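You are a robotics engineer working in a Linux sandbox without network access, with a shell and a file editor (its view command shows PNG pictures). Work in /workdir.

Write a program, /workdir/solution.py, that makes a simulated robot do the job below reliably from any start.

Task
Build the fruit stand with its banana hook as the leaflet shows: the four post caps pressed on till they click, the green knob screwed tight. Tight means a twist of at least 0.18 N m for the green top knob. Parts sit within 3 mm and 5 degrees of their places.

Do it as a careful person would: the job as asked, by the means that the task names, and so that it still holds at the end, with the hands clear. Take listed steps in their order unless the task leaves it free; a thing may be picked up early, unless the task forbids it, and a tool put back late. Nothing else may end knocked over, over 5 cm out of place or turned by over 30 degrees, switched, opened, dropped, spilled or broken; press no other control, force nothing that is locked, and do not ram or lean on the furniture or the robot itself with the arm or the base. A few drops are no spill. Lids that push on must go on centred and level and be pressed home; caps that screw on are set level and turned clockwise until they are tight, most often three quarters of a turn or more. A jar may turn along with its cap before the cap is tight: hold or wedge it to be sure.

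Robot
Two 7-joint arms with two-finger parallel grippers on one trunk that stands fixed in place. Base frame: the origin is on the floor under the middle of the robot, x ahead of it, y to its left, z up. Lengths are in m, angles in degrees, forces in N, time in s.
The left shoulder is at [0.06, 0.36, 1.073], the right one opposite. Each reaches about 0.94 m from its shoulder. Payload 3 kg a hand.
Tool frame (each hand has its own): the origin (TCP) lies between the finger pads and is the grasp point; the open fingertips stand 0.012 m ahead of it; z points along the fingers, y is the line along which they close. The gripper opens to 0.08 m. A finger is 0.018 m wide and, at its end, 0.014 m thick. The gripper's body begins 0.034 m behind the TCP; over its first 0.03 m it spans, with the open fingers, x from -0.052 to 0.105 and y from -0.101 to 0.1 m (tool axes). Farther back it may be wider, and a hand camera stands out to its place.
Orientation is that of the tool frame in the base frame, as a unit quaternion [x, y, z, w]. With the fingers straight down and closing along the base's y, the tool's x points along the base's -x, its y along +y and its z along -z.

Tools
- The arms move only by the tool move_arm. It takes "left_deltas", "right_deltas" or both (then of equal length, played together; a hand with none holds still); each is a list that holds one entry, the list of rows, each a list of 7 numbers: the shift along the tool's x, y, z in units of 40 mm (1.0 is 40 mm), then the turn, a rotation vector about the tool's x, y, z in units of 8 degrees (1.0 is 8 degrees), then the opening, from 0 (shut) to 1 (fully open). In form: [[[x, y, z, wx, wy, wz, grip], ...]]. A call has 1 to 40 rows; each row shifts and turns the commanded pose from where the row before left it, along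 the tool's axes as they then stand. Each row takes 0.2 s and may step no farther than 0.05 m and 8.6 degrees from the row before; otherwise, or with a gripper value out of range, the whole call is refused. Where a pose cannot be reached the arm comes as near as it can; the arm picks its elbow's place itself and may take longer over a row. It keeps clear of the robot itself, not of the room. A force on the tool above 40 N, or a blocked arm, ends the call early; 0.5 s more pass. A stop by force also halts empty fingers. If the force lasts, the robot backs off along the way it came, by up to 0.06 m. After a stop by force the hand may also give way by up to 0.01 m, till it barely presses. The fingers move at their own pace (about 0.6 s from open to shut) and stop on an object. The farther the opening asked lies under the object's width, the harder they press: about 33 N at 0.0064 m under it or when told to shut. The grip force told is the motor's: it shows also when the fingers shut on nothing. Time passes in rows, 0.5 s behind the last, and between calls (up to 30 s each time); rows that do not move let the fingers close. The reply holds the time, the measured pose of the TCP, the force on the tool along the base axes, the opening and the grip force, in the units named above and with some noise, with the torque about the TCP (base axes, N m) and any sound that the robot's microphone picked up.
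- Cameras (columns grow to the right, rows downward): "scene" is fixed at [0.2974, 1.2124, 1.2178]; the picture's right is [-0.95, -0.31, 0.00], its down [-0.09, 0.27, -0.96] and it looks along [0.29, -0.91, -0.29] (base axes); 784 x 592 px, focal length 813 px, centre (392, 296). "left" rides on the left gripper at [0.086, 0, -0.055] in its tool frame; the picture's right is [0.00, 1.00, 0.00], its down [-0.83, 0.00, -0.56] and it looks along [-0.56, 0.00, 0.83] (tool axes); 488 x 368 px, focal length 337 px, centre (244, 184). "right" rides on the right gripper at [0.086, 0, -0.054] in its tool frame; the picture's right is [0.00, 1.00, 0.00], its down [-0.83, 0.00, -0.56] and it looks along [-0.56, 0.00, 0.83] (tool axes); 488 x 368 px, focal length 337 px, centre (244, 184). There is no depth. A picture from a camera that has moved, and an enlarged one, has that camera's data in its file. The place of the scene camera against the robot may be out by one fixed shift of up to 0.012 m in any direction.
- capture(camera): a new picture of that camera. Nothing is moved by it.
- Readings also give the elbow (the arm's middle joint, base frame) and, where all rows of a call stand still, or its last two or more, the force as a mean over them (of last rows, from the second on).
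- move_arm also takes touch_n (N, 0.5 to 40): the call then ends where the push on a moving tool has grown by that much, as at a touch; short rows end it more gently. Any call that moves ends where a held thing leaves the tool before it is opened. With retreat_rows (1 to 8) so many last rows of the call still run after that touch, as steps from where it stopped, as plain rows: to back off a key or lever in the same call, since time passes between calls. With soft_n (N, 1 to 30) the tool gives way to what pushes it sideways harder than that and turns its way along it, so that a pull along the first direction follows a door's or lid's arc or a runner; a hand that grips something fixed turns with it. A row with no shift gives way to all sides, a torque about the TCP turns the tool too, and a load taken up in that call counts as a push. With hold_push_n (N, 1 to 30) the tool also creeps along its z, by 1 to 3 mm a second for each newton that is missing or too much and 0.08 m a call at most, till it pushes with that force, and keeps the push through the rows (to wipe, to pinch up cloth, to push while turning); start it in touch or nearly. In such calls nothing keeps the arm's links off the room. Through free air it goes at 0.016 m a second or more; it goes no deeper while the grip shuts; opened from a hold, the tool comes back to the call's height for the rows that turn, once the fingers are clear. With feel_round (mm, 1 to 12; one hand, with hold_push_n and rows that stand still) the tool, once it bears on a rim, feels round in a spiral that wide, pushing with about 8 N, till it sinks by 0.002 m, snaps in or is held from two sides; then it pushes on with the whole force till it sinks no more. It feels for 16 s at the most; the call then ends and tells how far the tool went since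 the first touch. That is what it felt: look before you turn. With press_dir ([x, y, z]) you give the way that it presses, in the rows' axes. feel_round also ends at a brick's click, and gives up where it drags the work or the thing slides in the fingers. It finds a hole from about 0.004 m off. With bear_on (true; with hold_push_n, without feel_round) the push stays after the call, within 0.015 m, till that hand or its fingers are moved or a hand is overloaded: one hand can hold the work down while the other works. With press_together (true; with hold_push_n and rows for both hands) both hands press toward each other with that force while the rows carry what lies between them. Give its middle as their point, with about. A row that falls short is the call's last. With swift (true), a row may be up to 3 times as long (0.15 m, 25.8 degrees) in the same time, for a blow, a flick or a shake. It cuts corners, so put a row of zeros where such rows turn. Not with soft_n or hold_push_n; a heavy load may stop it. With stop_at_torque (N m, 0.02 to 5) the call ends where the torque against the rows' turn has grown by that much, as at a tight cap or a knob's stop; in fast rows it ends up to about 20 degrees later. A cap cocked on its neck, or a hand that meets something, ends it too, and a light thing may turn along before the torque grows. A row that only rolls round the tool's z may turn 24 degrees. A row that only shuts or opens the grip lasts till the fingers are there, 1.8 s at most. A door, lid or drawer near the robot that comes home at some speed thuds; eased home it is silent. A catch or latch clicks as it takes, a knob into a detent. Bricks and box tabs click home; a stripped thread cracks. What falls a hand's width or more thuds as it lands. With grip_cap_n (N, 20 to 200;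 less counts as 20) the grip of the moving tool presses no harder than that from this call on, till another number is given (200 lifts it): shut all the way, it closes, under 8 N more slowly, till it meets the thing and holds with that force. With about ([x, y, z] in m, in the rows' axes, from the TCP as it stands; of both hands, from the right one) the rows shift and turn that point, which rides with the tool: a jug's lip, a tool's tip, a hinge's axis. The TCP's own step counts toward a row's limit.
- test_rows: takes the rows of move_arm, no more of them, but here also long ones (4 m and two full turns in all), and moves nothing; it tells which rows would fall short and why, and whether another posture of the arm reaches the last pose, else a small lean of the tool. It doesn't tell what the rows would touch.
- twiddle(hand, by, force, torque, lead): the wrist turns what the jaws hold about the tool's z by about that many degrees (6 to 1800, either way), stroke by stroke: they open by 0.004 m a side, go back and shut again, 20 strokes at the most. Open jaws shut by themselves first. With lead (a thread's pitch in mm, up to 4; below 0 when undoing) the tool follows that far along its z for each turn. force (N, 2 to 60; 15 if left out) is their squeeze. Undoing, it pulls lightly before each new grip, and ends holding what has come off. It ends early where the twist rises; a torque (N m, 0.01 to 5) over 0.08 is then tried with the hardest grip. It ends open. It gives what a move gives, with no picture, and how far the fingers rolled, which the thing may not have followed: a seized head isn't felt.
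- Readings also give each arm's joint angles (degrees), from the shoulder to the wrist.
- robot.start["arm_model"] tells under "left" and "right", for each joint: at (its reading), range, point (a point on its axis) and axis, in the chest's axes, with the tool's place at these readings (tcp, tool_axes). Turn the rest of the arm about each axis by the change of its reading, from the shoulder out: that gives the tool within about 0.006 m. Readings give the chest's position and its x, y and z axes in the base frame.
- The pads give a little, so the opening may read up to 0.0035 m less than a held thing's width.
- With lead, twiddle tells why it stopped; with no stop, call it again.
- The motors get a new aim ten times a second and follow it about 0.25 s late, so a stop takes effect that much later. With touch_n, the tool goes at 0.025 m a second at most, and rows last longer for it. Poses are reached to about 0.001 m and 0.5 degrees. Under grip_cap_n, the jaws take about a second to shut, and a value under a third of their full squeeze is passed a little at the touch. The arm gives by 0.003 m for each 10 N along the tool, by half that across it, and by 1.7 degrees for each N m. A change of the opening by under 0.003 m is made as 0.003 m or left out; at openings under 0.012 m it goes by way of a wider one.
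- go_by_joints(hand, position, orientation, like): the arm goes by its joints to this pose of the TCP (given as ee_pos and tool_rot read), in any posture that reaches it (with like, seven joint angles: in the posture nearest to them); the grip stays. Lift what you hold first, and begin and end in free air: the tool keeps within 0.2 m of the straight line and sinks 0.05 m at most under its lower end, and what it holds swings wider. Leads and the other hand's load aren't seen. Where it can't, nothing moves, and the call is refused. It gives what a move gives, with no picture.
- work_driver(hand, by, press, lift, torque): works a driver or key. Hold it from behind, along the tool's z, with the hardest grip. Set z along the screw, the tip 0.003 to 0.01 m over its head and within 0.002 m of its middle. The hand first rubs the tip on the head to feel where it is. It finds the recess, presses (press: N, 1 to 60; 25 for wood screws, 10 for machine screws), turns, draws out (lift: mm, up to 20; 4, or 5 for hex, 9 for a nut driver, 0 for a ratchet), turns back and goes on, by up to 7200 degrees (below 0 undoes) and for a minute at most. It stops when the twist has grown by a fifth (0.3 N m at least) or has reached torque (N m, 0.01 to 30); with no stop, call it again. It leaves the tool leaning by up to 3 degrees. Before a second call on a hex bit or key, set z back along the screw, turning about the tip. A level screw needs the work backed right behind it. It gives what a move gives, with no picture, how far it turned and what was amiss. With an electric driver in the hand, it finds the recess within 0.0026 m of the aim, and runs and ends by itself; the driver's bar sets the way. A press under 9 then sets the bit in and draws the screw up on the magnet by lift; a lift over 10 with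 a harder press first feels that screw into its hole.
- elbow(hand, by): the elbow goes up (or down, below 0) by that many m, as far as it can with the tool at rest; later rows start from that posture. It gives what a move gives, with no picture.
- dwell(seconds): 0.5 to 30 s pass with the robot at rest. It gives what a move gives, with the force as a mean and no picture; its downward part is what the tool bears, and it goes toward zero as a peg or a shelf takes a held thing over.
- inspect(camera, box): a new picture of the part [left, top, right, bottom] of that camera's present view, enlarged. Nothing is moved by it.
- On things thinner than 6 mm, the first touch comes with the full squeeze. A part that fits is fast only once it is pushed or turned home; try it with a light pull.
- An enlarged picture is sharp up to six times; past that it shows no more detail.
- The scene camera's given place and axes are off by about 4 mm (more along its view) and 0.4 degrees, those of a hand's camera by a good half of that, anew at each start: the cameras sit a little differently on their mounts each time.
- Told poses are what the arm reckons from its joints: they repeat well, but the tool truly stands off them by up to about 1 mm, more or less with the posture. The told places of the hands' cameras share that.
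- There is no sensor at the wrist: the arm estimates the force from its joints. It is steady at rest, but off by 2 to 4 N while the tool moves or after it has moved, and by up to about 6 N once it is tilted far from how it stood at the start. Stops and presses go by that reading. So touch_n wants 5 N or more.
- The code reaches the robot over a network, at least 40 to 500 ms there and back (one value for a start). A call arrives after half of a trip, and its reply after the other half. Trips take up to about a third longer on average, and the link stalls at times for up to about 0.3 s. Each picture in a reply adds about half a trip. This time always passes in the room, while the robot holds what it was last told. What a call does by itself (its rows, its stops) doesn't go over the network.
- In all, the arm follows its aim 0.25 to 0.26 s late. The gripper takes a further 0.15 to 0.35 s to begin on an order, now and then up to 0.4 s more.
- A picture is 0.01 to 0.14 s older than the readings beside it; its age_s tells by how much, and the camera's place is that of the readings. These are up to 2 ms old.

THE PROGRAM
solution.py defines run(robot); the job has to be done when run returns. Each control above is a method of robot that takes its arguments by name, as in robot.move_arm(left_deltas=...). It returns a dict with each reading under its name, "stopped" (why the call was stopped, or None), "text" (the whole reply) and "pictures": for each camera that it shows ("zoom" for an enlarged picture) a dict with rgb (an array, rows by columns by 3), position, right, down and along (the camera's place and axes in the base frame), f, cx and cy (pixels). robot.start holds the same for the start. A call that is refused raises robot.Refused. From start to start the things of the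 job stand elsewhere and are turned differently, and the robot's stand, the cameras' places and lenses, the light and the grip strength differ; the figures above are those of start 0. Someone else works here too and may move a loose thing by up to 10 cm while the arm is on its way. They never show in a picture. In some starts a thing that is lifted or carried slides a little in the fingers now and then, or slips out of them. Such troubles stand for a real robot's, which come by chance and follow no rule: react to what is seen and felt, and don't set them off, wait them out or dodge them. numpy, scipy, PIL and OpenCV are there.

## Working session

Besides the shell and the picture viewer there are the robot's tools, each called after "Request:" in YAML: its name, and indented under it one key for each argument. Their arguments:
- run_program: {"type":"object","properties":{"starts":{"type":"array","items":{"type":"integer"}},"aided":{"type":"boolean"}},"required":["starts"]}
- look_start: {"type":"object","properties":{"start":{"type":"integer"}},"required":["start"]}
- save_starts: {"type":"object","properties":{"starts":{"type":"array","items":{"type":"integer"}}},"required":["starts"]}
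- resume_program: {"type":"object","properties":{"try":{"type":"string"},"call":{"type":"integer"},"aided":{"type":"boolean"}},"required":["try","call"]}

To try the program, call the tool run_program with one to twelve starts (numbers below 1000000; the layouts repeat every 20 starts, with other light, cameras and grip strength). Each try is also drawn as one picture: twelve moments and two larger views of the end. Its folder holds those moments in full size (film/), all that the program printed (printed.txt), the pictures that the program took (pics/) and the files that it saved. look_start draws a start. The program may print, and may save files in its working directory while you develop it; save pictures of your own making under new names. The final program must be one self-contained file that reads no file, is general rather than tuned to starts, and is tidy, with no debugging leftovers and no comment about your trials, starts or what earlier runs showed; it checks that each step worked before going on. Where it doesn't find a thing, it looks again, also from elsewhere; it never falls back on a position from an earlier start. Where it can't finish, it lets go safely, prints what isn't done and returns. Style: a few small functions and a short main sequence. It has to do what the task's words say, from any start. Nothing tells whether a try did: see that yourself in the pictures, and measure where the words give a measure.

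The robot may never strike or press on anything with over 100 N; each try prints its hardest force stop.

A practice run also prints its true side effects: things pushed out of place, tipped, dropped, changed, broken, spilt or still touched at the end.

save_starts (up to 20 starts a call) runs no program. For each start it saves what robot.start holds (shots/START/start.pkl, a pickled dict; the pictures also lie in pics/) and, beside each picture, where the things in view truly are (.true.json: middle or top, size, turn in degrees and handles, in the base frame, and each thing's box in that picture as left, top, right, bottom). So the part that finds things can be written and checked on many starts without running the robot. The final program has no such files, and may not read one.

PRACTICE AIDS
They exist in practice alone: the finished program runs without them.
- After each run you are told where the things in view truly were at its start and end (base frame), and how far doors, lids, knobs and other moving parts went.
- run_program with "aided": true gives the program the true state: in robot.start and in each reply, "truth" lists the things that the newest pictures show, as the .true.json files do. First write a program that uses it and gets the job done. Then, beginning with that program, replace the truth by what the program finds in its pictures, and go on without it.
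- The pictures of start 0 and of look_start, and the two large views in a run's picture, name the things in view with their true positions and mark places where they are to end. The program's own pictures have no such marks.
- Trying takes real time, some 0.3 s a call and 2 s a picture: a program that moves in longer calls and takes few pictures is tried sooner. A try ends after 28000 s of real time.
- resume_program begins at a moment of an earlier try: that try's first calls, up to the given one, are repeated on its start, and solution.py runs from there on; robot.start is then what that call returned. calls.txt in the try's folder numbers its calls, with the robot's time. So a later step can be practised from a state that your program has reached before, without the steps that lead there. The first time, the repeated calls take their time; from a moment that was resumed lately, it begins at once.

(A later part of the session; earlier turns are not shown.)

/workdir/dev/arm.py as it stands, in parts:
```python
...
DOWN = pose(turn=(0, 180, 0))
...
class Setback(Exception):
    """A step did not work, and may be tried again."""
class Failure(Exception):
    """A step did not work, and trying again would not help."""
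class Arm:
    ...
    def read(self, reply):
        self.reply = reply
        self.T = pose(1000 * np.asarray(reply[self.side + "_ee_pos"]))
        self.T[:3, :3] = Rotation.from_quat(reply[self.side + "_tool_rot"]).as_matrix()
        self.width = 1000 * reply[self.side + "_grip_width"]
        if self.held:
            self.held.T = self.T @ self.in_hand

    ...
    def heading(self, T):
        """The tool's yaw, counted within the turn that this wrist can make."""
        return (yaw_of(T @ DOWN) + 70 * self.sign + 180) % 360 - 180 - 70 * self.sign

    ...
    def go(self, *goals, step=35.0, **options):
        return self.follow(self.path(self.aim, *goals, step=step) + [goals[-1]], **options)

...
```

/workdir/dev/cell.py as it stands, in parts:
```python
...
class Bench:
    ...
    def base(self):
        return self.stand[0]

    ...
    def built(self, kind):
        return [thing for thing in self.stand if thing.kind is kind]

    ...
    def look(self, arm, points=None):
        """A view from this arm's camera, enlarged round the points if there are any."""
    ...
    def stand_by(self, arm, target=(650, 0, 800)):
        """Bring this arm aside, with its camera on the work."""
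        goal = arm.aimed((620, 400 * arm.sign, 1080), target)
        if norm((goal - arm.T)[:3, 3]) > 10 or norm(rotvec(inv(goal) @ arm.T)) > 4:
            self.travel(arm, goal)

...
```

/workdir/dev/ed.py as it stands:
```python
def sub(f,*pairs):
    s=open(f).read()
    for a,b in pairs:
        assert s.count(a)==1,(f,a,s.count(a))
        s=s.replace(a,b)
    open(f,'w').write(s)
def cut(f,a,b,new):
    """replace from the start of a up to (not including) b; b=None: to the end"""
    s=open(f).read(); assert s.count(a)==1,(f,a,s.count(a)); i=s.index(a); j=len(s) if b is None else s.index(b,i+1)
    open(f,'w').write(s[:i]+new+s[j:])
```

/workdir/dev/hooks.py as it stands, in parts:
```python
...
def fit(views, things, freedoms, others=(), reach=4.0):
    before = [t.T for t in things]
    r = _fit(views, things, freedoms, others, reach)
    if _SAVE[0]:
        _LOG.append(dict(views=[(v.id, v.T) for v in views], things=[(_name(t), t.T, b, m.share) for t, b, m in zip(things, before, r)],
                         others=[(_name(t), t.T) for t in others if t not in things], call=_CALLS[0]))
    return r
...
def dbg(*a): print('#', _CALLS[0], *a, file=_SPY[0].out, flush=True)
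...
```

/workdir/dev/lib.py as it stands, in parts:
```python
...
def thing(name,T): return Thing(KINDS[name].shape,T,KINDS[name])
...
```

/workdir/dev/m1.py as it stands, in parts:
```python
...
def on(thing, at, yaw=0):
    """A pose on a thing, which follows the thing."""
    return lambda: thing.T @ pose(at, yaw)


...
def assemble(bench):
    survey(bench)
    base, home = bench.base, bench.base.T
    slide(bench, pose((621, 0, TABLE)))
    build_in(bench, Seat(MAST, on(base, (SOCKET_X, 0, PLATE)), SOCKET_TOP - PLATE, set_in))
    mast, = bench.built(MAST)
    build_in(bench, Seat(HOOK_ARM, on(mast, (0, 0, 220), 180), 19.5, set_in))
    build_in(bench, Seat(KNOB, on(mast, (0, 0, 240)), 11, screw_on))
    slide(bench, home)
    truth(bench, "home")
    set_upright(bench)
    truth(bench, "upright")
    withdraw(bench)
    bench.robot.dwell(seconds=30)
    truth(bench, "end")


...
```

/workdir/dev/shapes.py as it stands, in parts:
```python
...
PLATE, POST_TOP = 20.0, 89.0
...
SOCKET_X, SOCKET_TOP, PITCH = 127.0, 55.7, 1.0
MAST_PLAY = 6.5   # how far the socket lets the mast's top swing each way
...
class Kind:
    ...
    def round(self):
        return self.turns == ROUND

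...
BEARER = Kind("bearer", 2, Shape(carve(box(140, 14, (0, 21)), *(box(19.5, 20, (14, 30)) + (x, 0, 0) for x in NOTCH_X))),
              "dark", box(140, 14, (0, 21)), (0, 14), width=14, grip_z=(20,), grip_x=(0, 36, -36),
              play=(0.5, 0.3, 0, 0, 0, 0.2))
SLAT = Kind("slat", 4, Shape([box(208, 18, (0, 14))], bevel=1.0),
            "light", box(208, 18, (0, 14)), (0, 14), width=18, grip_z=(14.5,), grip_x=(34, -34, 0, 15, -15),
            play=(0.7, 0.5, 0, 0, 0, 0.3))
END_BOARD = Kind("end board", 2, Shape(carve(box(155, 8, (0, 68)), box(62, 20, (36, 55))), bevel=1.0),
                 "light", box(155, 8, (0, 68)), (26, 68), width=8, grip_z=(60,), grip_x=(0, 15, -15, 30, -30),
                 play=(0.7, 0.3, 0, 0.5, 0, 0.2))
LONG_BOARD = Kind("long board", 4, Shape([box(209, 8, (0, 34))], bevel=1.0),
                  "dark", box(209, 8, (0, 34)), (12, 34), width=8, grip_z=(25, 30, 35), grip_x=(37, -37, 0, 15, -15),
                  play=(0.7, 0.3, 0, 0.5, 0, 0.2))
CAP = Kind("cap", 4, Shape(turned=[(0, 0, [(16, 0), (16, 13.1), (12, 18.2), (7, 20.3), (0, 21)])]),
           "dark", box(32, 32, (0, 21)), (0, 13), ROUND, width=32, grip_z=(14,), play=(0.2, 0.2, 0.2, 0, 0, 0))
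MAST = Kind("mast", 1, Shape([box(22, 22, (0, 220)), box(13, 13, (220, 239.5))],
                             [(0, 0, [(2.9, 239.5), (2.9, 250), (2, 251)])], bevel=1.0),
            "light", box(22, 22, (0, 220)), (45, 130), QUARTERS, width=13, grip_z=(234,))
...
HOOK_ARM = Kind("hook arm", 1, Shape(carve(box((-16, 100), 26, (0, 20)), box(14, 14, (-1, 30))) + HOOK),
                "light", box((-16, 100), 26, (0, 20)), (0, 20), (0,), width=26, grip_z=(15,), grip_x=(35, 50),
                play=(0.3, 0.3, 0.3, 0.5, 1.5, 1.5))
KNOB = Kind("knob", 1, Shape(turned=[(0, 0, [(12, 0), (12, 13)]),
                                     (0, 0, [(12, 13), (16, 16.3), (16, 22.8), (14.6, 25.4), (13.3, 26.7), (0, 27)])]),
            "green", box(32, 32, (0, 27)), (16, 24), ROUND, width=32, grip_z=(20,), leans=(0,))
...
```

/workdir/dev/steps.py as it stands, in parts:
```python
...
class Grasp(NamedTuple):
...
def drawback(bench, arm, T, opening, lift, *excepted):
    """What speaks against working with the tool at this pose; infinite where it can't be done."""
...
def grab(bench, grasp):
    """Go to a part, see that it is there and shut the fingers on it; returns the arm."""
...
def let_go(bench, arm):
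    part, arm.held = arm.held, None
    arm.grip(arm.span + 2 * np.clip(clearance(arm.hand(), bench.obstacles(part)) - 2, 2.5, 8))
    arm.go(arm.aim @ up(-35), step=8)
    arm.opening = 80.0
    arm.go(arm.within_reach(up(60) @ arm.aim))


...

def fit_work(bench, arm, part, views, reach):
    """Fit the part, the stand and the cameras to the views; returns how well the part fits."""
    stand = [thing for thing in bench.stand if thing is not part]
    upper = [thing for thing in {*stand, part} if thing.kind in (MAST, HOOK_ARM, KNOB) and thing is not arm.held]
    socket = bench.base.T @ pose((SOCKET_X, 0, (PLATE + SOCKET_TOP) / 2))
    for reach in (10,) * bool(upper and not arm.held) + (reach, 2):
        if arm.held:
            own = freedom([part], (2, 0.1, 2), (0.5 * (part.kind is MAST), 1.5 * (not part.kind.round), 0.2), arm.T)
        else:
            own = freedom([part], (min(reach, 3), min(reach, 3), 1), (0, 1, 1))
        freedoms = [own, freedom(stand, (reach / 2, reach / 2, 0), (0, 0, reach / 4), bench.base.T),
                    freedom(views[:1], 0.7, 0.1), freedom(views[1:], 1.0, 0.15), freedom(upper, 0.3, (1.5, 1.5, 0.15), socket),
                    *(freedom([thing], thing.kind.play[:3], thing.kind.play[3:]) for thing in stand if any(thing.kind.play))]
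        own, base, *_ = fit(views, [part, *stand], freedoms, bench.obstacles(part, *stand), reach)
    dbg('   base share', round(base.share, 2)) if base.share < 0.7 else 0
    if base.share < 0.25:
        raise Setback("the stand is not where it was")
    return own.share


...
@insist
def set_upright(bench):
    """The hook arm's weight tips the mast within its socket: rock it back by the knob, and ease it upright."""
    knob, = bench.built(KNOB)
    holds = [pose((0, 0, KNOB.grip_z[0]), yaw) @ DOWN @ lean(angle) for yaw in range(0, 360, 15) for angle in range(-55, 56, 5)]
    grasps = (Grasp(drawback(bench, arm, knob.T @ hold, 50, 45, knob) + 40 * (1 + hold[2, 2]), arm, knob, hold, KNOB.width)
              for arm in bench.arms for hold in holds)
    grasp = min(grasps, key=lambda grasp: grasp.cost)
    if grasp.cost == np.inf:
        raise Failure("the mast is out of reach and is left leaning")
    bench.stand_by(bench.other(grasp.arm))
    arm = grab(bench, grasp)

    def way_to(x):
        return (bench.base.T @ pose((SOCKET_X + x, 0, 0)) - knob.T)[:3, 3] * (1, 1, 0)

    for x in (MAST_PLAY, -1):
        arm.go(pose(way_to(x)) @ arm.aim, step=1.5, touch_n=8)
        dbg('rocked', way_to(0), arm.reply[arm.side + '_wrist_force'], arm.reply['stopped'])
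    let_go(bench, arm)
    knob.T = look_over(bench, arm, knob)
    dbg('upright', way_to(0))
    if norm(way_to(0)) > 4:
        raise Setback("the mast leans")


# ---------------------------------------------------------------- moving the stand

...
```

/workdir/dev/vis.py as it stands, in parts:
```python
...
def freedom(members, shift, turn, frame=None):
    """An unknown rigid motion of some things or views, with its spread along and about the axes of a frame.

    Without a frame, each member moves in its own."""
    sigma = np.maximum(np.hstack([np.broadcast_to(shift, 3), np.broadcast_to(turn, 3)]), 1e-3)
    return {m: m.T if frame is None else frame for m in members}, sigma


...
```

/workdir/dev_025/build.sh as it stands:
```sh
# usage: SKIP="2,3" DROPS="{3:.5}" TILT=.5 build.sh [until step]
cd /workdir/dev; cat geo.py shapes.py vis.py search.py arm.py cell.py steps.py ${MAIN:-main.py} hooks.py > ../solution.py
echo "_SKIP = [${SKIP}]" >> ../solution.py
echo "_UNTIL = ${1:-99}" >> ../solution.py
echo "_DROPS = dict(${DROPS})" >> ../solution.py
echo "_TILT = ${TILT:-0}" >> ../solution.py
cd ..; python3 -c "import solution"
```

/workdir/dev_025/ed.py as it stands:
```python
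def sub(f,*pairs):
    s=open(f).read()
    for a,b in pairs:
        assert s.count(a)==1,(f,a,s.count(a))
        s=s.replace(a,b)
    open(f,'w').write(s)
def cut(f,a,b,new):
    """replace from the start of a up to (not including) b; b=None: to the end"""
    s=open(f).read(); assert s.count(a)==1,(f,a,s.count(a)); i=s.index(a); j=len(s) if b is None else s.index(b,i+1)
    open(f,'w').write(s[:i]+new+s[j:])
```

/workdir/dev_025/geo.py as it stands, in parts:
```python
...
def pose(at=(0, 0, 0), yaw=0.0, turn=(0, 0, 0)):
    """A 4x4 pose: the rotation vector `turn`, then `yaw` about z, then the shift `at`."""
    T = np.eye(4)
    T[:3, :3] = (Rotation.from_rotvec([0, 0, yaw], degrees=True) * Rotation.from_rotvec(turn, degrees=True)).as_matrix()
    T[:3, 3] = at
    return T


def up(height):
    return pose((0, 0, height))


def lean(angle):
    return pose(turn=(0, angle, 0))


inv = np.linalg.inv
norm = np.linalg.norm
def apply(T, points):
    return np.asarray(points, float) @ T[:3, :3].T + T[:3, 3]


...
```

```bash
cd /workdir; ls runs | tail; for d in runs/029*; do echo $d; ls $d; done | head -30; cat dev/tr.sh
```

```text
027_start136
027_start137
027_start138
027_start139
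028_start130
028_start131
029_start132
029_start133
029_start136
029_start139
runs/029_start132
calls.txt
film
film.png
log.pkl
pics
printed.txt
solution.py
state.pkl
trace.txt
runs/029_start133
calls.txt
film
film.png
log.pkl
pics
printed.txt
solution.py
state.pkl
trace.txt
runs/029_start136
calls.txt
film
film.png
log.pkl
pics
printed.txt
solution.py
state.pkl
trace.txt
# tr.sh run [from call] [to call] : compact trace; V=1 also shows the calls
f=$(ls -d /workdir/runs/$1* | tail -1)/trace.txt
awk -v a=${2:-0} -v b=${3:-99999} '{n=($1=="#")?$2:$1; if(n>=a&&n<=b)print}' $f | sed -e 's/move_arm //; s/_deltas//g; s/  */ /g; s/\[ /[/g; s/ \]/]/g; s/-0\. /0 /g; s/-0\.\]/0]/g' | { if [ -n "$V" ]; then grep -v ' route .* room [23]'; else grep -E '^#|stop|touch:|click|thud|left the|sound|heard' | grep -v ' route .* room [23]' | grep -v ' lag '; fi; } | cut -c1-${W:-200}
```

```bash
cd /workdir; for s in 139 133 136 132; do echo == $s; cat runs/029_start$s/printed.txt | cut -c1-260; sh dev/tr.sh 029_start$s | grep -E "plan green|plan knob|rocked|upright|look_over.*knob|SETBACK|STEP" | cut -c1-200 | tail -32; done
```

```text
== 139
Setback: the stand is not where it was.
Setback: the knob is not in the right hand.
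home {'mast': ([-2.4, 0.5, 98.0], 2), 'banan': ([-67.7, -0.3, 202.0], 2), 'green': ([-6.4, 0.1, 226.0], 2)}
Setback: the mast leans.
Setback: the mast leans.
Setback: the mast leans.
Setback: the mast leans.
Setback: the left arm stopped on its way: out of reach.
Setback: the left arm stopped on its way: out of reach.
Stopped: after six tries, the left arm stopped on its way: out of reach. Not built in: cap (4), bearer (2), slat (4), end board (2), long board (4).
# 244 rocked [-1.26 0.59 0] [0.4, -1.1, -1.0] None
# 248 look_over knob [-6.84 -0.11 0.22] [0. 0 0.] 0.94
# 248 upright [5.56 -0.03 0]
# 248 SETBACK the mast leans
# 270 plan knob left [886.29 9.39 999.91] hold [0. 0. 20.] [0.5 -0.29 -0.82] cant 0.0 head -36.0 cost 9.1
# 273 look_over knob [-0.39 -0.25 0.01] [0. 0 0.] 0.95
# 275 look_over knob [-0.12 -0.18 0.] [0 0 0.] 0.92
# 279 rocked [-4.24 1.42 0] [-2.3, -1.5, -1.0] None
# 280 rocked [-1.25 0.34 0] [-1.1, -1.4, -1.2] None
# 284 look_over knob [-6.12 -1.53 0.2] [0. 0 0.] 0.94
# 284 upright [5. 1.2 0]
# 284 SETBACK the mast leans
# 306 plan knob left [886.78 8.3 998.82] hold [0. 0. 20.] [0.57 0 -0.82] cant 0.0 head -186.0 cost 9.7
# 309 look_over knob [-1.28 0.9 0.07] [0. 0 0] 0.92
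# 311 look_over knob [-0.26 0.26 0.02] [0 0. 0.] 0.94
# 315 rocked [-5.61 -0.32 0] [-1.1, -0.6, -0.2] None
# 316 rocked [-0.46 0.88 0] [0.2, 1.0, -0.6] None
# 320 look_over knob [-6.91 -0.11 0.3] [0. 0. 0.] 0.94
# 320 upright [6.42 0.26 0]
# 320 SETBACK the mast leans
# 343 plan knob left [885.66 9.15 998.12] hold [0. 0. 20.] [0.57 0 -0.82] cant 0.0 head -186.0 cost 9.4
# 346 look_over knob [-0.15 0.23 0.01] [0 0. 0] 0.92
# 348 look_over knob [-0.24 -0.13 0.01] [0 0. 0] 0.94
# 352 rocked [-5.5 -0.13 0] [-1.6, -0.5, -0.8] None
# 353 rocked [-1.31 -0.38 0] [0.3, -0.4, -0.4] None
# 357 look_over knob [-8.22 -1.6 0.36] [0 0 0.] 0.94
# 357 upright [7.04 0.31 0]
# 357 SETBACK the mast leans
# 383 plan knob left [885.1 9.13 997.62] hold [0. 0. 20.] [0.57 0 -0.82] cant 0.0 head -186.0 cost 9.5
# 386 SETBACK the left arm stopped on its way: out of reach
# 410 plan knob left [885.03 9.01 997.62] hold [0. 0. 20.] [0.57 0 -0.82] cant 0.0 head -186.0 cost 39.5
# 413 SETBACK the left arm stopped on its way: out of reach
== 133
home {'mast': ([-2.7, 0.8, 98.0], 2), 'banan': ([-67.7, 2.2, 202.0], 2), 'green': ([-6.7, 1.0, 226.0], 2)}
upright {'mast': ([-0.7, 0.7, 98.0], 0), 'banan': ([-63.7, 2.0, 204.0], 0), 'green': ([-1.7, 0.7, 225.0], 0)}
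end {'mast': ([-0.7, 0.7, 98.0], 0), 'banan': ([-63.7, 2.0, 204.0], 0), 'green': ([-1.7, 0.7, 225.0], 0)}
The fruit stand is built.
# 0 === STEP 1 wall 0
# 24 === STEP 2 wall 37
# 45 === STEP 3 mast wall 64
# 72 === STEP 4 hook arm wall 88
# 99 === STEP 5 knob wall 112
# 99 plan knob right [634.25 -369.7 748.] hold [0. 0. 20.] [0. 0. -1.] cant 0.0 head 59.0 cost 7.8
# 102 look_over knob [-0.11 0.76 0] [0. 0. 0] 0.91
# 104 look_over knob [-0.05 -0.39 0] [0. 0 0] 0.94
# 122 === STEP 6 wall 229
# 147 === STEP 7 wall 260
# 149 plan knob left [881.91 18.99 999.94] hold [0. 0. 20.] [0.5 -0.29 -0.82] cant 0.0 head -26.0 cost 8.7
# 152 look_over knob [-0.83 -0.17 0.02] [0. 0 0] 0.91
# 154 look_over knob [-0.03 -0.02 0.] [0 0 0.] 0.94
# 158 rocked [-6.42 -0.87 0] [-1.3, 0.2, -0.5] None
# 159 rocked [0.14 -0.41 0] [-0.3, 1.9, -1.0] None
# 163 look_over knob [-2.09 -0.89 0.06] [0 0. 0] 0.93
# 163 upright [2.17 0.62 0]
== 136
home {'mast': ([-2.9, -0.7, 98.0], 2), 'banan': ([-67.9, -0.6, 202.0], 2), 'green': ([-6.9, -0.7, 226.0], 2)}
upright {'mast': ([-0.9, 0.2, 98.0], 0), 'banan': ([-62.9, 0.3, 204.0], 0), 'green': ([-0.9, 0.2, 225.0], 0)}
end {'mast': ([-0.9, 0.2, 98.0], 0), 'banan': ([-62.9, 0.3, 204.0], 0), 'green': ([-0.9, 0.2, 225.0], 0)}
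The fruit stand is built.
# 0 === STEP 1 wall 0
# 24 === STEP 2 wall 35
# 45 === STEP 3 mast wall 56
# 79 === STEP 4 hook arm wall 84
# 109 === STEP 5 knob wall 108
# 109 plan knob right [615.35 -365.34 748.] hold [0. 0. 20.] [0. 0. -1.] cant 0.0 head 60.0 cost 7.6
# 112 look_over knob [-0.32 1.59 0] [0 0. 0] 0.91
# 114 look_over knob [0.01 -0.28 0.] [0. 0 0.] 0.93
# 132 === STEP 6 wall 221
# 157 === STEP 7 wall 244
# 159 plan knob left [806.96 34.56 1000.28] hold [0. 0. 20.] [0.17 -0.04 -0.98] cant 0.0 head -14.0 cost 1.2
# 162 look_over knob [-0.82 0.72 0.02] [0. 0 0.] 0.9
# 164 look_over knob [0.2 -0.38 -0.01] [0 0 0.] 0.88
# 168 rocked [-5.82 -0.02 0] [-1.1, -0.6, -0.4] None
# 169 rocked [0.2 0.34 0] [1.9, 0.6, -0.7] None
# 173 look_over knob [-1.29 1.39 0.04] [0. 0. 0.] 0.86
# 173 upright [1.53 -1.01 0]
== 132
home {'mast': ([-2.9, 0.0, 98.0], 2), 'banan': ([-67.9, 1.0, 202.0], 2), 'green': ([-6.9, 0.0, 226.0], 2)}
upright {'mast': ([-0.9, 1.0, 98.0], 0), 'banan': ([-63.9, 1.0, 204.0], 0), 'green': ([-1.9, 1.0, 225.0], 0)}
end {'mast': ([-0.9, 1.0, 98.0], 0), 'banan': ([-63.9, 1.0, 204.0], 0), 'green': ([-1.9, 1.0, 225.0], 0)}
The fruit stand is built.
# 0 === STEP 1 wall 0
# 24 === STEP 2 wall 38
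# 45 === STEP 3 mast wall 62
# 72 === STEP 4 hook arm wall 84
# 102 === STEP 5 knob wall 108
# 102 plan knob right [633.35 -377.23 748.] hold [0. 0. 20.] [0. 0. -1.] cant 0.0 head 60.0 cost 7.8
# 105 look_over knob [-0.66 0.36 0] [0 0. 0] 0.91
# 107 look_over knob [0.29 0.4 0] [0. 0 0.] 0.96
# 125 === STEP 6 wall 226
# 150 === STEP 7 wall 255
# 152 plan knob left [832.06 19.07 999.7] hold [0. 0. 20.] [0.33 -0.09 -0.94] cant 0.0 head -15.0 cost 3.0
# 155 look_over knob [-0.78 0.02 0.02] [0 0 0.] 0.83
# 157 look_over knob [0.36 0.1 -0.01] [0. 0 0] 0.89
# 161 rocked [-5.69 -0.47 0] [-0.5, -2.4, -1.8] None
# 162 rocked [-0.45 0.13 0] [2.2, 0.1, -0.3] None
# 166 look_over knob [-2.61 0.62 0.08] [0 0. 0.] 0.87
# 166 upright [2.16 -0.48 0]
```

```bash
cd /workdir/dev; cat vis.py | sed -n 1,175p; grep -n "MAST_PLAY" *.py; cat hooks.py | sed -n 1,107p
```

```text
# ---------------------------------------------------------------- seeing

def camera_pose(picture):
    T = pose(1000 * np.asarray(picture["position"]))
    T[:3, :3] = Rotation.from_matrix(np.transpose([picture[k] for k in ("right", "down", "along")])).as_matrix()
    return T


def chroma(rgb):
    log = np.log(cv2.GaussianBlur(np.asarray(rgb, np.float32), (0, 0), 1.0) + 4)
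    return log[..., :2] - log[..., 1:], log.mean(2)


def white_of(picture):
    """The tint of the table top, which serves as white."""
    tint, light = chroma(picture["rgb"])
    pale = tint[..., 1] < 0.3
    return np.median(tint[pale & (light >= np.percentile(light[pale], 85))], 0)


class View:
    """A picture with its camera's pose; `blockers` are the robot's hands as they stood."""

    def __init__(self, picture, T, white, blockers):
        self.image = cv2.GaussianBlur(np.asarray(picture["rgb"], np.float32), (0, 0), 0.7)
        self.f, self.centre = picture["f"], np.array([picture["cx"], picture["cy"]]) - 0.5
        self.T, self.white, self.blockers = T, white, blockers

    @property
    def eye(self):
        return self.T[:3, 3]

    def colours(self):
        red, yellow = np.moveaxis(chroma(self.image)[0] - self.white, 2, 0)
        wood = (red > 0.05) & (red + yellow > 0.3)
        return {"light": wood & (yellow > 1.45 * red), "dark": wood & (yellow <= 1.45 * red),
                "green": (red < -0.2) & (yellow > 0.2), "mat": (red < -0.1) & (yellow < 0.15)}

    def project(self, points):
        local = apply(inv(self.T), points)
        return self.centre + self.f * local[..., :2] / np.maximum(local[..., 2:], 1)

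    def shows(self, points, things=()):
        """Which points lie in the picture with neither a hand nor one of the things before them."""
        uv = self.project(points)
        shown = np.all((uv > 3) & (uv < np.array(self.image.shape[1::-1]) - 4), 1)
        for thing in (*things, *self.blockers):
            back = inv(thing.T)
            eye, local = apply(back, self.eye), apply(back, points)
            test = np.flatnonzero(shown)
            if gap(thing.shape.bounds[None], eye[None])[0] > 0:
                test = test[hidden(thing.shape.bounds[None], eye, local[test])]
            shown[test] = ~hidden(thing.shape.boxes, eye, local[test])
        return shown

    def edges(self, thing, others):
        """Points and tangents of the thing's edges that show in this view."""
        p, t, out = thing.shape.outline(apply(inv(thing.T), self.eye))
        p, t, out = apply(thing.T, p), t @ thing.T[:3, :3].T, out @ thing.T[:3, :3].T
        shown = self.shows(p + (0.2 + thing.shape.bevel / 2) * out + 1.5 * unit(self.eye - p), {thing, *others})
        return p[shown], t[shown]

    def measure(self, p, t, reach):
        """For each model edge: its normal, the offsets and strengths of picture edges near it, and mm a pixel."""
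        uv = self.project(p)
        along = unit(self.project(p + 0.1 * t) - uv)
        across = along[:, ::-1] * (1, -1)
        normal = unit(np.cross(t, self.eye - p))
        rate = ((self.project(p + 0.1 * normal) - uv) * across).sum(1) / 0.1
        span = int(np.clip(reach * np.median(abs(rate)), 3, 50)) + 2
        steps = np.arange(-span, span + 1)
        profile = 0
        for k in (-3, -1.5, 0, 1.5, 3):
            grid = (uv[:, None] + k * along[:, None] + steps[:, None] * across[:, None]).astype(np.float32)
            profile = profile + cv2.remap(self.image, grid, None, cv2.INTER_CUBIC, borderMode=cv2.BORDER_REPLICATE) / 5
        change = (profile[:, 2:] - profile[:, :-2]) / 2
        grey = change.mean(2, keepdims=True)
        slope = np.sqrt(grey[..., 0] ** 2 + 4 * ((change - grey) ** 2).mean(2))
        before, here, after = slope[:, :-2], slope[:, 1:-1], slope[:, 2:]
        peak = (here > before) & (here >= after)
        offset = steps[2:-2] + peak * 0.5 * (after - before) / np.maximum(2 * here - before - after, 1e-6)
        strength = peak * here ** 2 / (here ** 2 + (0.025 * (25 + profile[:, 2:-2].mean(2))) ** 2)
        best = np.argsort(-strength, 1)[:, :5]
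        offset, strength = np.take_along_axis(offset, best, 1), np.take_along_axis(strength, best, 1)
        return normal, offset / rate[:, None], strength, 1 / abs(rate)


def freedom(members, shift, turn, frame=None):
    """An unknown rigid motion of some things or views, with its spread along and about the axes of a frame.

    Without a frame, each member moves in its own."""
    sigma = np.maximum(np.hstack([np.broadcast_to(shift, 3), np.broadcast_to(turn, 3)]), 1e-3)
    return {m: m.T if frame is None else frame for m in members}, sigma


class Match(NamedTuple):
    thing: Thing
    share: float = 0.0   # of its edges that match, in the direction of edges that matches least
    whole: float = 0.0   # of all its edges that match
    gain: float = 0.0    # edge points that match, less those that do not

    @property
    def sure(self):
        """Whether the thing is there, judged from afar; a round outline is more easily matched by chance."""
        return self.share > 0.4 and self.whole > (0.72 if self.thing.kind.round else 0.62)


def fit(views, things, freedoms, others=(), reach=4.0):
    """Move things and views within their freedoms till the things' edges lie on those in the pictures."""
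    home = {m: m.T for frames, _ in freedoms for m in frames}
    sigma = np.hstack([s for _, s in freedoms])
    x = np.zeros(len(sigma))
    for widths in (reach * np.array([0.6, 0.45, 0.3, 0.2]), reach * np.array([0.15, 0.1, 0, 0])):
        rows = []
        for view, (index, thing) in itertools.product(views, enumerate(things)):
            p, t = view.edges(thing, [*things, *others])
            if not len(p):
                continue
            normal, offset, strength, pixel = view.measure(p, t, max(2.5 * widths[0], 1.5))
            J = np.zeros((len(p), len(freedoms), 6))
            for k, (frames, _) in enumerate(freedoms):
                for member, sign in ((thing, 1), (view, -1)):
                    if member in frames:
                        n = normal @ frames[member][:3, :3]
                        J[:, k] += sign * np.hstack([n, np.radians(np.cross(apply(inv(frames[member]), p), n))])
            J = J.reshape(len(p), -1)
            group = 3 * index + abs(t @ thing.T[:3, :3]).argmax(1) * (len(thing.shape.blocks) > 0)
            rows.append((J, offset + (J @ x)[:, None], strength, pixel, group))
        if not rows:
            return [Match(thing) for thing in things]
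        J, offset, strength, pixel, group = map(np.concatenate, zip(*rows))
        for width in np.repeat(widths, 3):
            tolerance = np.hypot(width, 0.15 + 0.5 * pixel)
            miss = offset - (J @ x)[:, None]
            weight = strength * np.exp(-0.5 * (miss / tolerance[:, None]) ** 2)
            total = weight.sum(1)
            trust = 0.25 / (total + 0.15) / tolerance ** 2
            H = (J.T * trust * total) @ J + np.diag(sigma ** -2)
            x = x + np.linalg.solve(H, J.T @ (trust * (weight * miss).sum(1)) - x / sigma ** 2)
        for member, T in home.items():
            for (frames, _), step in zip(freedoms, x.reshape(-1, 6)):
                if member in frames:
                    T = frames[member] @ pose(step[:3], turn=step[3:]) @ inv(frames[member]) @ T
            member.T = T
    seen = np.bincount(group, minlength=3 * len(things)).reshape(-1, 3)
    matched = np.bincount(group, weight.max(1) > 0.2, 3 * len(things)).reshape(-1, 3)
    whole = matched.sum(1) / (seen.sum(1) + 3)
    share = ((matched + 3 * whole[:, None]) / (seen + 3)).min(1)
    return list(map(Match, things, share, whole, (2 * matched - seen).sum(1)))


CELL = 2.0
GRID = np.stack(np.meshgrid(np.arange(500, 980, CELL), np.arange(-560, 560, CELL)), -1)


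def occupancy(views, colour, heights, known):
    """A map of the bench: how surely the views show that colour at all these heights."""
    votes, count = 0, 0
    for view in views:
        filled, open_to_view = True, True
        for z in heights:
            points = np.dstack([GRID, np.full(GRID.shape[:2], z)])
            uv = view.project(points).astype(np.float32)
            filled = filled & (cv2.remap(view.colours[colour].astype(np.uint8), uv, None, cv2.INTER_NEAREST) > 0)
            coarse = points[2::4, 2::4]
            shown = view.shows(coarse.reshape(-1, 3), known).reshape(coarse.shape[:2])
            open_to_view = open_to_view & shown.repeat(4, 0).repeat(4, 1)
        votes, count = votes + (filled & open_to_view), count + open_to_view
    return (votes / (count + 0.2)).astype(np.float32) ** 2


def proposals(views, kind, floor, known):
shapes.py:10:MAST_PLAY = 6.5   # how far the socket lets the mast's top swing each way
steps.py:550:    for x in (MAST_PLAY, -1):


# ---- development hooks
import pickle as _pk, time as _tm
np.set_printoptions(precision=2, suppress=True, linewidth=200)
_LOG = []
_fit = fit
_SAVE = [True]
def _name(t): return t.kind.name if t.kind else 'hand'
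def fit(views, things, freedoms, others=(), reach=4.0):
    before = [t.T for t in things]
    r = _fit(views, things, freedoms, others, reach)
    if _SAVE[0]:
        _LOG.append(dict(views=[(v.id, v.T) for v in views], things=[(_name(t), t.T, b, m.share) for t, b, m in zip(things, before, r)],
                         others=[(_name(t), t.T) for t in others if t not in things], call=_CALLS[0]))
    return r
def _quiet(f):
    def g(*a, **k):
        was, _SAVE[0] = _SAVE[0], False
        try: return f(*a, **k)
        finally: _SAVE[0] = was
    return g
find, find_in_hand, _search = _quiet(find), _quiet(find_in_hand), _quiet(search)
_SEARCHES = []
def search(views, kind, near, known, floor):
    m = _search(views, kind, near, known, floor)
    _SEARCHES.append(dict(call=_CALLS[0], views=[(v.id, v.T) for v in views], kind=kind.name, near=near, T=m.thing.T, share=m.share,
        known=[(t.kind.name if t.kind else next('rack ' + k.name for k in RACKS if RACKS[k] is t.shape), t.T) for t in known]))
    _FLOOR[:] = [floor]
    return m
_FLOOR = []
_VIEWS = []
_CALLS = [0]
_look = Bench.look
def _look2(self, arm, points=None):
    v = _look(self, arm, points)
    v.id = len(_VIEWS)
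    _VIEWS.append(dict(call=_CALLS[0], side=arm.side, T=v.T, f=v.f, centre=v.centre, white=v.white, hands=[(a.T, a.width) for a in self.arms]))
    return v
Bench.look = _look2
class _Spy:
    def __init__(s, robot): s.r = robot; s.start = robot.start; s.Refused = robot.Refused; s.out = open('trace.txt', 'w')
    def __getattr__(s, name):
        def call(**k):
            _CALLS[0] += 1
            r = getattr(s.r, name)(**k)
            if name not in ('capture', 'inspect'):
                side = 'left' if 'left_deltas' in k or k.get('hand') == 'left' else 'right'
                extra = [l for l in r['text'].split('\n') if not l.startswith(('t:', 'left_', 'right_', 'chest', 'left joints', 'right joints'))]
                print(_CALLS[0], name, side, {a: (len(b[0]) if 'deltas' in a else b) for a, b in k.items()}, r.get(side + '_ee_pos'), 'F', r.get(side + '_wrist_force'), 'w', r.get(side + '_grip_width'), 'E', r.get(side + '_elbow'), 'J', r.get(side + '_joint angles'), r['stopped'] or '', *extra, file=s.out, flush=True)
            return r
        return call
_SPY = []
def dbg(*a): print('#', _CALLS[0], *a, file=_SPY[0].out, flush=True)
_STEP = [0]
_DEPTH = [0]
_STATES = {}
_RNG = []
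_DROP_AT = [None]
_follow = Arm.follow
def _follow2(self, poses, **o):
    if self.held and _DROP_AT[0] is not None and self.opening == 0 and len(poses) > 1:
        if o or _DROP_AT[0] < len(poses):
            k, _DROP_AT[0] = _DROP_AT[0], None
            if not o:
                _follow(self, poses[:k + 1])
                if _RNG[0].random() < _TILT:
                    self.go(self.within_reach(up(30) @ self.aim)); self.go(self.aim @ pose(turn=(_RNG[0].choice([-1, 1]) * 20, _RNG[0].choice([-1, 1]) * 20, 0)))
                dbg('TEST DROP', self.held.kind.name, self.held.middle)
                self.grip(self.span + 25); self.grip(0)
                return 'test drop'
        else: _DROP_AT[0] -= len(poses)
    return _follow(self, poses, **o)
Arm.follow = _follow2
def _step(f):
    def g(bench, *a, **k):
        if _DEPTH[0]: return f(bench, *a, **k)
        _STEP[0] += 1
        if _STEP[0] in _SKIP: return
        _STATES[_STEP[0]] = dict(call=_CALLS[0], arms=[(a.mount, a.opening) for a in bench.arms],
                                 **{key: [(t.kind.name, t.T) for t in getattr(bench, key)] for key in ('stand', 'loose')})
        dbg('=== STEP', _STEP[0], getattr(getattr(a[0], 'kind', 0), 'name', '') if a else '', 'wall', round(_tm.time() - _T0))
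        if _STEP[0] > _UNTIL: raise _Done()
        _DEPTH[0] += 1
        _DROP_AT[0] = None
        if a and isinstance(a[0], Seat) and _RNG[0].random() < _DROPS.get(_STEP[0], 0): _DROP_AT[0] = int(_RNG[0].integers(6, 22))
        try: return f(bench, *a, **k)
        except Failure as e:
            if not _DROPS or not a or not isinstance(a[0], Seat) or a[0].kind in (BEARER, MAST): raise
            print('SKIPPED', _STEP[0], a[0].kind.name); dbg('SKIPPED', e)
            withdraw(bench)
            junk = [p for p in bench.loose + bench.lost if p is bench.in_work or p in bench.lost or (p.kind is a[0].kind and (p.T[2, 2] < 0.995 or p.T[2, 3] > MAT + 3))]
            if any(p.kind is a[0].kind and p.kind in (SLAT, END_BOARD, LONG_BOARD, CAP) for p in junk) or not junk: raise
        finally: _DEPTH[0] -= 1; _dump()
    return g
class _Done(BaseException): pass
survey, slide, build_in, set_upright = map(_step, (survey, slide, build_in, set_upright))
_run = run
_T0 = _tm.time()
def _dump():
    _pk.dump((_VIEWS, _LOG, _SEARCHES, _FLOOR), open('log.pkl', 'wb')); _pk.dump((_SPY[0].start, _STATES), open('state.pkl', 'wb'))
def run(robot):
    spy = _Spy(robot); _SPY.append(spy)
    _RNG.append(np.random.default_rng(int(robot.start['pictures']['left']['rgb'].sum())))
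    try: _run(spy)
    except _Done: pass
    finally: _dump()
```

```bash
cd /workdir/dev; python3 - <<'EOF'
from ed import *
s=open('steps.py').read()
a=s.index('@insist\ndef set_upright'); b=s.index('# ---------------------------------------------------------------- moving the stand')
new='''def way_to_axis(bench, knob, x=0.0):
    """The level shift that brings the knob over the mast's socket, or by x beyond it."""
    return (bench.base.T @ pose((SOCKET_X + x, 0, 0)) - knob.T)[:3, 3] * (1, 1, 0)


def see_lean(bench, knob):
    """Look at the mast from both sides; returns how far its top stands off the socket's axis."""
    mast, = bench.built(MAST)
    for arm in bench.arms:
        bench.stand_by(arm, mast.middle)
    around = np.vstack([apply(thing.T, thing.shape.corners) for thing in (bench.base, knob)])
    views = [bench.look(arm, around) for arm in bench.arms]
    for reach in (10, 4, 2):
        freedoms = [freedom(bench.stand, (2, 2, 0), (0, 0, 0.5), bench.base.T), swing(bench, bench.stand),
                    *(freedom([view], 1.0, 0.15) for view in views)]
        matches = fit(views, bench.stand, freedoms, bench.racks, reach)
    dbg('see_lean', way_to_axis(bench, knob), [round(m.share, 2) for m in matches[-3:]], round(matches[0].share, 2))
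    if matches[bench.stand.index(mast)].share < 0.4:
        raise Setback("the mast is not where it was")
    return norm(way_to_axis(bench, knob))


def rock(bench, knob):
    """Take the knob, push the mast over to the far side of its play, which shifts its foot, and ease it upright."""
    holds = [pose((0, 0, KNOB.grip_z[0]), yaw) @ DOWN @ lean(angle) for yaw in range(0, 360, 15) for angle in range(-55, 56, 5)]
    grasps = (Grasp(drawback(bench, arm, knob.T @ hold, 50, 45, knob) + 40 * (1 + hold[2, 2]), arm, knob, hold, KNOB.width)
              for arm in bench.arms for hold in holds if abs(arm.heading(knob.T @ hold)) < 90)
    grasp, seen = min(grasps, key=lambda grasp: grasp.cost), knob.T
    if grasp.cost == np.inf:
        raise Failure("the mast is out of reach and is left leaning")
    arm = grab(bench, grasp)
    arm.in_hand, knob.T = inv(arm.T) @ seen, seen
    for x in (MAST_PLAY, MAST_PLAY, 0, 0):
        arm.go(pose(way_to_axis(bench, knob, x)) @ arm.aim, step=1.5, touch_n=8)
        dbg('rocked', way_to_axis(bench, knob), arm.reply[arm.side + '_wrist_force'], arm.reply['stopped'])
    let_go(bench, arm)
    knob.T = seen


@insist
def set_upright(bench):
    """The hook arm's weight tips the mast within its socket; stand it straight."""
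    knob, = bench.built(KNOB)
    for attempt in itertools.count():
        if see_lean(bench, knob) < 2.7:
            return
        if attempt == 3:
            raise Failure("the mast leans a little in its socket")
        rock(bench, knob)


'''
s=s[:a]+new+s[b:]
open('steps.py','w').write(s)
sub('steps.py',
('''def fit_work(bench, arm, part, views, reach):''','''def swing(bench, things):
    """The freedom of those of the things that tip with the mast in its socket."""
    socket = bench.base.T @ pose((SOCKET_X, 0, (PLATE + SOCKET_TOP) / 2))
    return freedom([thing for thing in things if thing.kind in UPPER], 0.3, (1.5, 1.5, 0.15), socket)


def fit_work(bench, arm, part, views, reach):'''),
('''    upper = [thing for thing in {*stand, part} if thing.kind in (MAST, HOOK_ARM, KNOB) and thing is not arm.held]
    socket = bench.base.T @ pose((SOCKET_X, 0, (PLATE + SOCKET_TOP) / 2))
''','''    upper = [thing for thing in {*stand, part} if thing.kind in UPPER and thing is not arm.held]
'''),
('freedom(upper, 0.3, (1.5, 1.5, 0.15), socket),','swing(bench, upper),'))
EOF
grep -n "PARTS =\|^RACKS\|MAST_PLAY" shapes.py; sed -n 1,98p shapes.py
```

```text
10:MAST_PLAY = 6.5   # how far the socket lets the mast's top swing each way
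95:PARTS = (KNOB, CAP, MAST, HOOK_ARM, BEARER, SLAT, END_BOARD, LONG_BOARD)
96:RACKS = {LONG_BOARD: Shape([box(12, (4.5 * side, 19 * side), (0, 11)) + (x, 0, 0) for x in (69.5, -69.5) for side in (1, -1)]),


# ---------------------------------------------------------------- the kit
# Each part's frame lies under its middle, with x along its length. The base's lies under the crate's middle.

TABLE, MAT, TABLE_EDGE, WALL = 740.0, 748.0, 545.0, -600.0
PLATE, POST_TOP = 20.0, 89.0
POSTS = [(85.3 * sx, 112.4 * sy) for sx in (1, -1) for sy in (1, -1)]
SOCKET_X, SOCKET_TOP, PITCH = 127.0, 55.7, 1.0
MAST_PLAY = 6.5   # how far the socket lets the mast's top swing each way
GROOVE_Y = (60.3, -60.3)
NOTCH_X = (54.0, 18.0, -18.0, -54.0)


def base_shape():
    boxes = carve(box((-102, 148), 260.3, (0, PLATE)), *(box(142, 15.4, (14, 30)) + (0, y, 0) for y in GROOVE_Y))
    boxes += carve(box(40.5, 48, (PLATE, SOCKET_TOP)) + (SOCKET_X, 0, 0), box(23, 23, (0, 99)) + (SOCKET_X, 0, 0))
    for x, y in POSTS:
        slots = box(9.4, -np.sign(y) * np.array([6, 20]), (0, 99)), box(-np.sign(x) * np.array([6, 20]), 9.4, (0, 99))
        boxes += [b + (x, y, 0) for b in carve(box(26, 26, (PLATE, POST_TOP)), *slots)]
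    return Shape(boxes, [(x, y, [(4, POST_TOP), (4, 95), (3, 97)]) for x, y in POSTS], step=6.0)


@functools.cache
def hand_shape(opening):
    """The gripper in its tool frame: fingers, palm, camera and wrist."""
    fingers = [box(20, side * (opening / 2 + np.array(y)), z) for side in (1, -1)
               for y, z in (((0, 14), (-11, 12)), ((7, 21), (-20, -11)), ((13, 27), (-34, -20)))]
    body = [box(42, 202, (-60, -34)), box(62, 204, (-110, -60)), box((-52, -30), 34, (-98, -56)),
            box((30, 80), 12, (-100, -60)), box((72, 105), 28, (-75, -38)), box(92, (-100, 92), (-150, -110)),
            box(100, 100, (-260, -150))]
    return Shape(fingers + body, step=9.0)


@dataclass(frozen=True, eq=False)
class Kind:
    """One kind of part: how it looks, how it is held and how it goes in."""
    name: str
    count: int
    shape: Shape
    colour: str
    body: np.ndarray         # the box round what can be gripped
    band: tuple              # heights between which it shows whole where it is laid out
    turns: tuple = (0, 180)  # turns about z that leave it the same
    width: float = 0         # between the fingers
    grip_z: tuple = (0,)     # heights of the TCP over its foot, best first
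    grip_x: tuple = (0,)     # places along it for the TCP, best first
    leans: tuple = (0, 8, -8, 15, -15)
    play: tuple = (0,) * 6   # how far it can shift and turn in its seat

    @property
    def axial(self):
        """Whether it is shaped round its upright axis; the other parts are bars along x."""
        return len(self.turns) > 2

    @property
    def round(self):
        return self.turns == ROUND

    def sides(self):
        """For each side that may face up: a frame in the part's middle with z out of it, and the size in that frame."""
        turns = [pose(yaw=spin) @ lean(angle) if self.axial else pose(turn=(angle, 0, 0)) @ pose(yaw=spin)
                 for angle in QUARTERS for spin in (QUARTERS if self.turns == QUARTERS else (0, 180))]
        return [(pose(self.body.mean(0)) @ G, abs(np.ptp(self.body, axis=0) @ G[:3, :3])) for G in turns]


QUARTERS = (0, 90, 180, 270)
ROUND = tuple(range(0, 360, 30))
BASE = Kind("base", 1, base_shape(), "light", box((-102, 148), 260, (0, PLATE)), (15, 20), (0,))
BEARER = Kind("bearer", 2, Shape(carve(box(140, 14, (0, 21)), *(box(19.5, 20, (14, 30)) + (x, 0, 0) for x in NOTCH_X))),
              "dark", box(140, 14, (0, 21)), (0, 14), width=14, grip_z=(20,), grip_x=(0, 36, -36),
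              play=(0.5, 0.3, 0, 0, 0, 0.2))
SLAT = Kind("slat", 4, Shape([box(208, 18, (0, 14))], bevel=1.0),
            "light", box(208, 18, (0, 14)), (0, 14), width=18, grip_z=(14.5,), grip_x=(34, -34, 0, 15, -15),
            play=(0.7, 0.5, 0, 0, 0, 0.3))
END_BOARD = Kind("end board", 2, Shape(carve(box(155, 8, (0, 68)), box(62, 20, (36, 55))), bevel=1.0),
                 "light", box(155, 8, (0, 68)), (26, 68), width=8, grip_z=(60,), grip_x=(0, 15, -15, 30, -30),
                 play=(0.7, 0.3, 0, 0.5, 0, 0.2))
LONG_BOARD = Kind("long board", 4, Shape([box(209, 8, (0, 34))], bevel=1.0),
                  "dark", box(209, 8, (0, 34)), (12, 34), width=8, grip_z=(25, 30, 35), grip_x=(37, -37, 0, 15, -15),
                  play=(0.7, 0.3, 0, 0.5, 0, 0.2))
CAP = Kind("cap", 4, Shape(turned=[(0, 0, [(16, 0), (16, 13.1), (12, 18.2), (7, 20.3), (0, 21)])]),
           "dark", box(32, 32, (0, 21)), (0, 13), ROUND, width=32, grip_z=(14,), play=(0.2, 0.2, 0.2, 0, 0, 0))
MAST = Kind("mast", 1, Shape([box(22, 22, (0, 220)), box(13, 13, (220, 239.5))],
                             [(0, 0, [(2.9, 239.5), (2.9, 250), (2, 251)])], bevel=1.0),
            "light", box(22, 22, (0, 220)), (45, 130), QUARTERS, width=13, grip_z=(234,))
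HOOK = [box((101, 109), 3.6, (11, 14.6)), box((116, 128), 3.6, (3, 6.6)), box((134, 138), 4, (11, 25))]
HOOK_ARM = Kind("hook arm", 1, Shape(carve(box((-16, 100), 26, (0, 20)), box(14, 14, (-1, 30))) + HOOK),
                "light", box((-16, 100), 26, (0, 20)), (0, 20), (0,), width=26, grip_z=(15,), grip_x=(35, 50),
                play=(0.3, 0.3, 0.3, 0.5, 1.5, 1.5))
KNOB = Kind("knob", 1, Shape(turned=[(0, 0, [(12, 0), (12, 13)]),
                                     (0, 0, [(12, 13), (16, 16.3), (16, 22.8), (14.6, 25.4), (13.3, 26.7), (0, 27)])]),
            "green", box(32, 32, (0, 27)), (16, 24), ROUND, width=32, grip_z=(20,), leans=(0,))
PARTS = (KNOB, CAP, MAST, HOOK_ARM, BEARER, SLAT, END_BOARD, LONG_BOARD)
RACKS = {LONG_BOARD: Shape([box(12, (4.5 * side, 19 * side), (0, 11)) + (x, 0, 0) for x in (69.5, -69.5) for side in (1, -1)]),
         END_BOARD: Shape([box(12, (4.5 * side, 20 * side), (0, 24)) + (x, 0, 0) for x in (55.5, -55.5) for side in (1, -1)]),
         MAST: Shape(carve(box(39, 39, (0, 35)), box(23, 23, (0, 99))))}
```

```bash
cd /workdir/dev; python3 - <<'EOF'
from ed import *
sub('shapes.py',
('PARTS = (KNOB, CAP, MAST, HOOK_ARM, BEARER, SLAT, END_BOARD, LONG_BOARD)\n','PARTS = (KNOB, CAP, MAST, HOOK_ARM, BEARER, SLAT, END_BOARD, LONG_BOARD)\nUPPER = (MAST, HOOK_ARM, KNOB)\n'),
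("MAST_PLAY = 6.5   # how far the socket lets the mast's top swing each way","SHOULDER, MAST_TOP = 220.0, 240.0   # heights on the mast at which the hook arm and the knob sit\nMAST_PLAY = 7.0                     # how far the socket lets the mast's top swing each way"))
sub('steps.py',
('''    mast, = bench.built(MAST)
    for arm in bench.arms:
        bench.stand_by(arm, mast.middle)
''','''    mast, = bench.built(MAST)
    knob.T = mast.T @ up(MAST_TOP)
    for arm in bench.arms:
        bench.stand_by(arm, mast.middle)
'''),
('''    let_go(bench, arm)
    knob.T = seen
''','''    let_go(bench, arm)
'''))
for f in ('main.py','m1.py'):
    sub(f,('on(mast, (0, 0, 220), 180)','on(mast, (0, 0, SHOULDER), 180)'),('on(mast, (0, 0, 240))','on(mast, (0, 0, MAST_TOP))'))
EOF
grep -n "def up" -A3 geo.py; sed -n 28,48p m1.py; MAIN=m1.py sh build.sh
```

```text
23:def up(height):
24-    return pose((0, 0, height))
25-
26-


def assemble(bench):
    survey(bench)
    base, home = bench.base, bench.base.T
    slide(bench, pose((621, 0, TABLE)))
    build_in(bench, Seat(MAST, on(base, (SOCKET_X, 0, PLATE)), SOCKET_TOP - PLATE, set_in))
    mast, = bench.built(MAST)
    build_in(bench, Seat(HOOK_ARM, on(mast, (0, 0, SHOULDER), 180), 19.5, set_in))
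    build_in(bench, Seat(KNOB, on(mast, (0, 0, MAST_TOP)), 11, screw_on))
    slide(bench, home)
    truth(bench, "home")
    set_upright(bench)
    truth(bench, "upright")
    withdraw(bench)
    bench.robot.dwell(seconds=30)
    truth(bench, "end")


def withdraw(bench):
    """Lay down what is still held, and take both hands clear of the work."""
```

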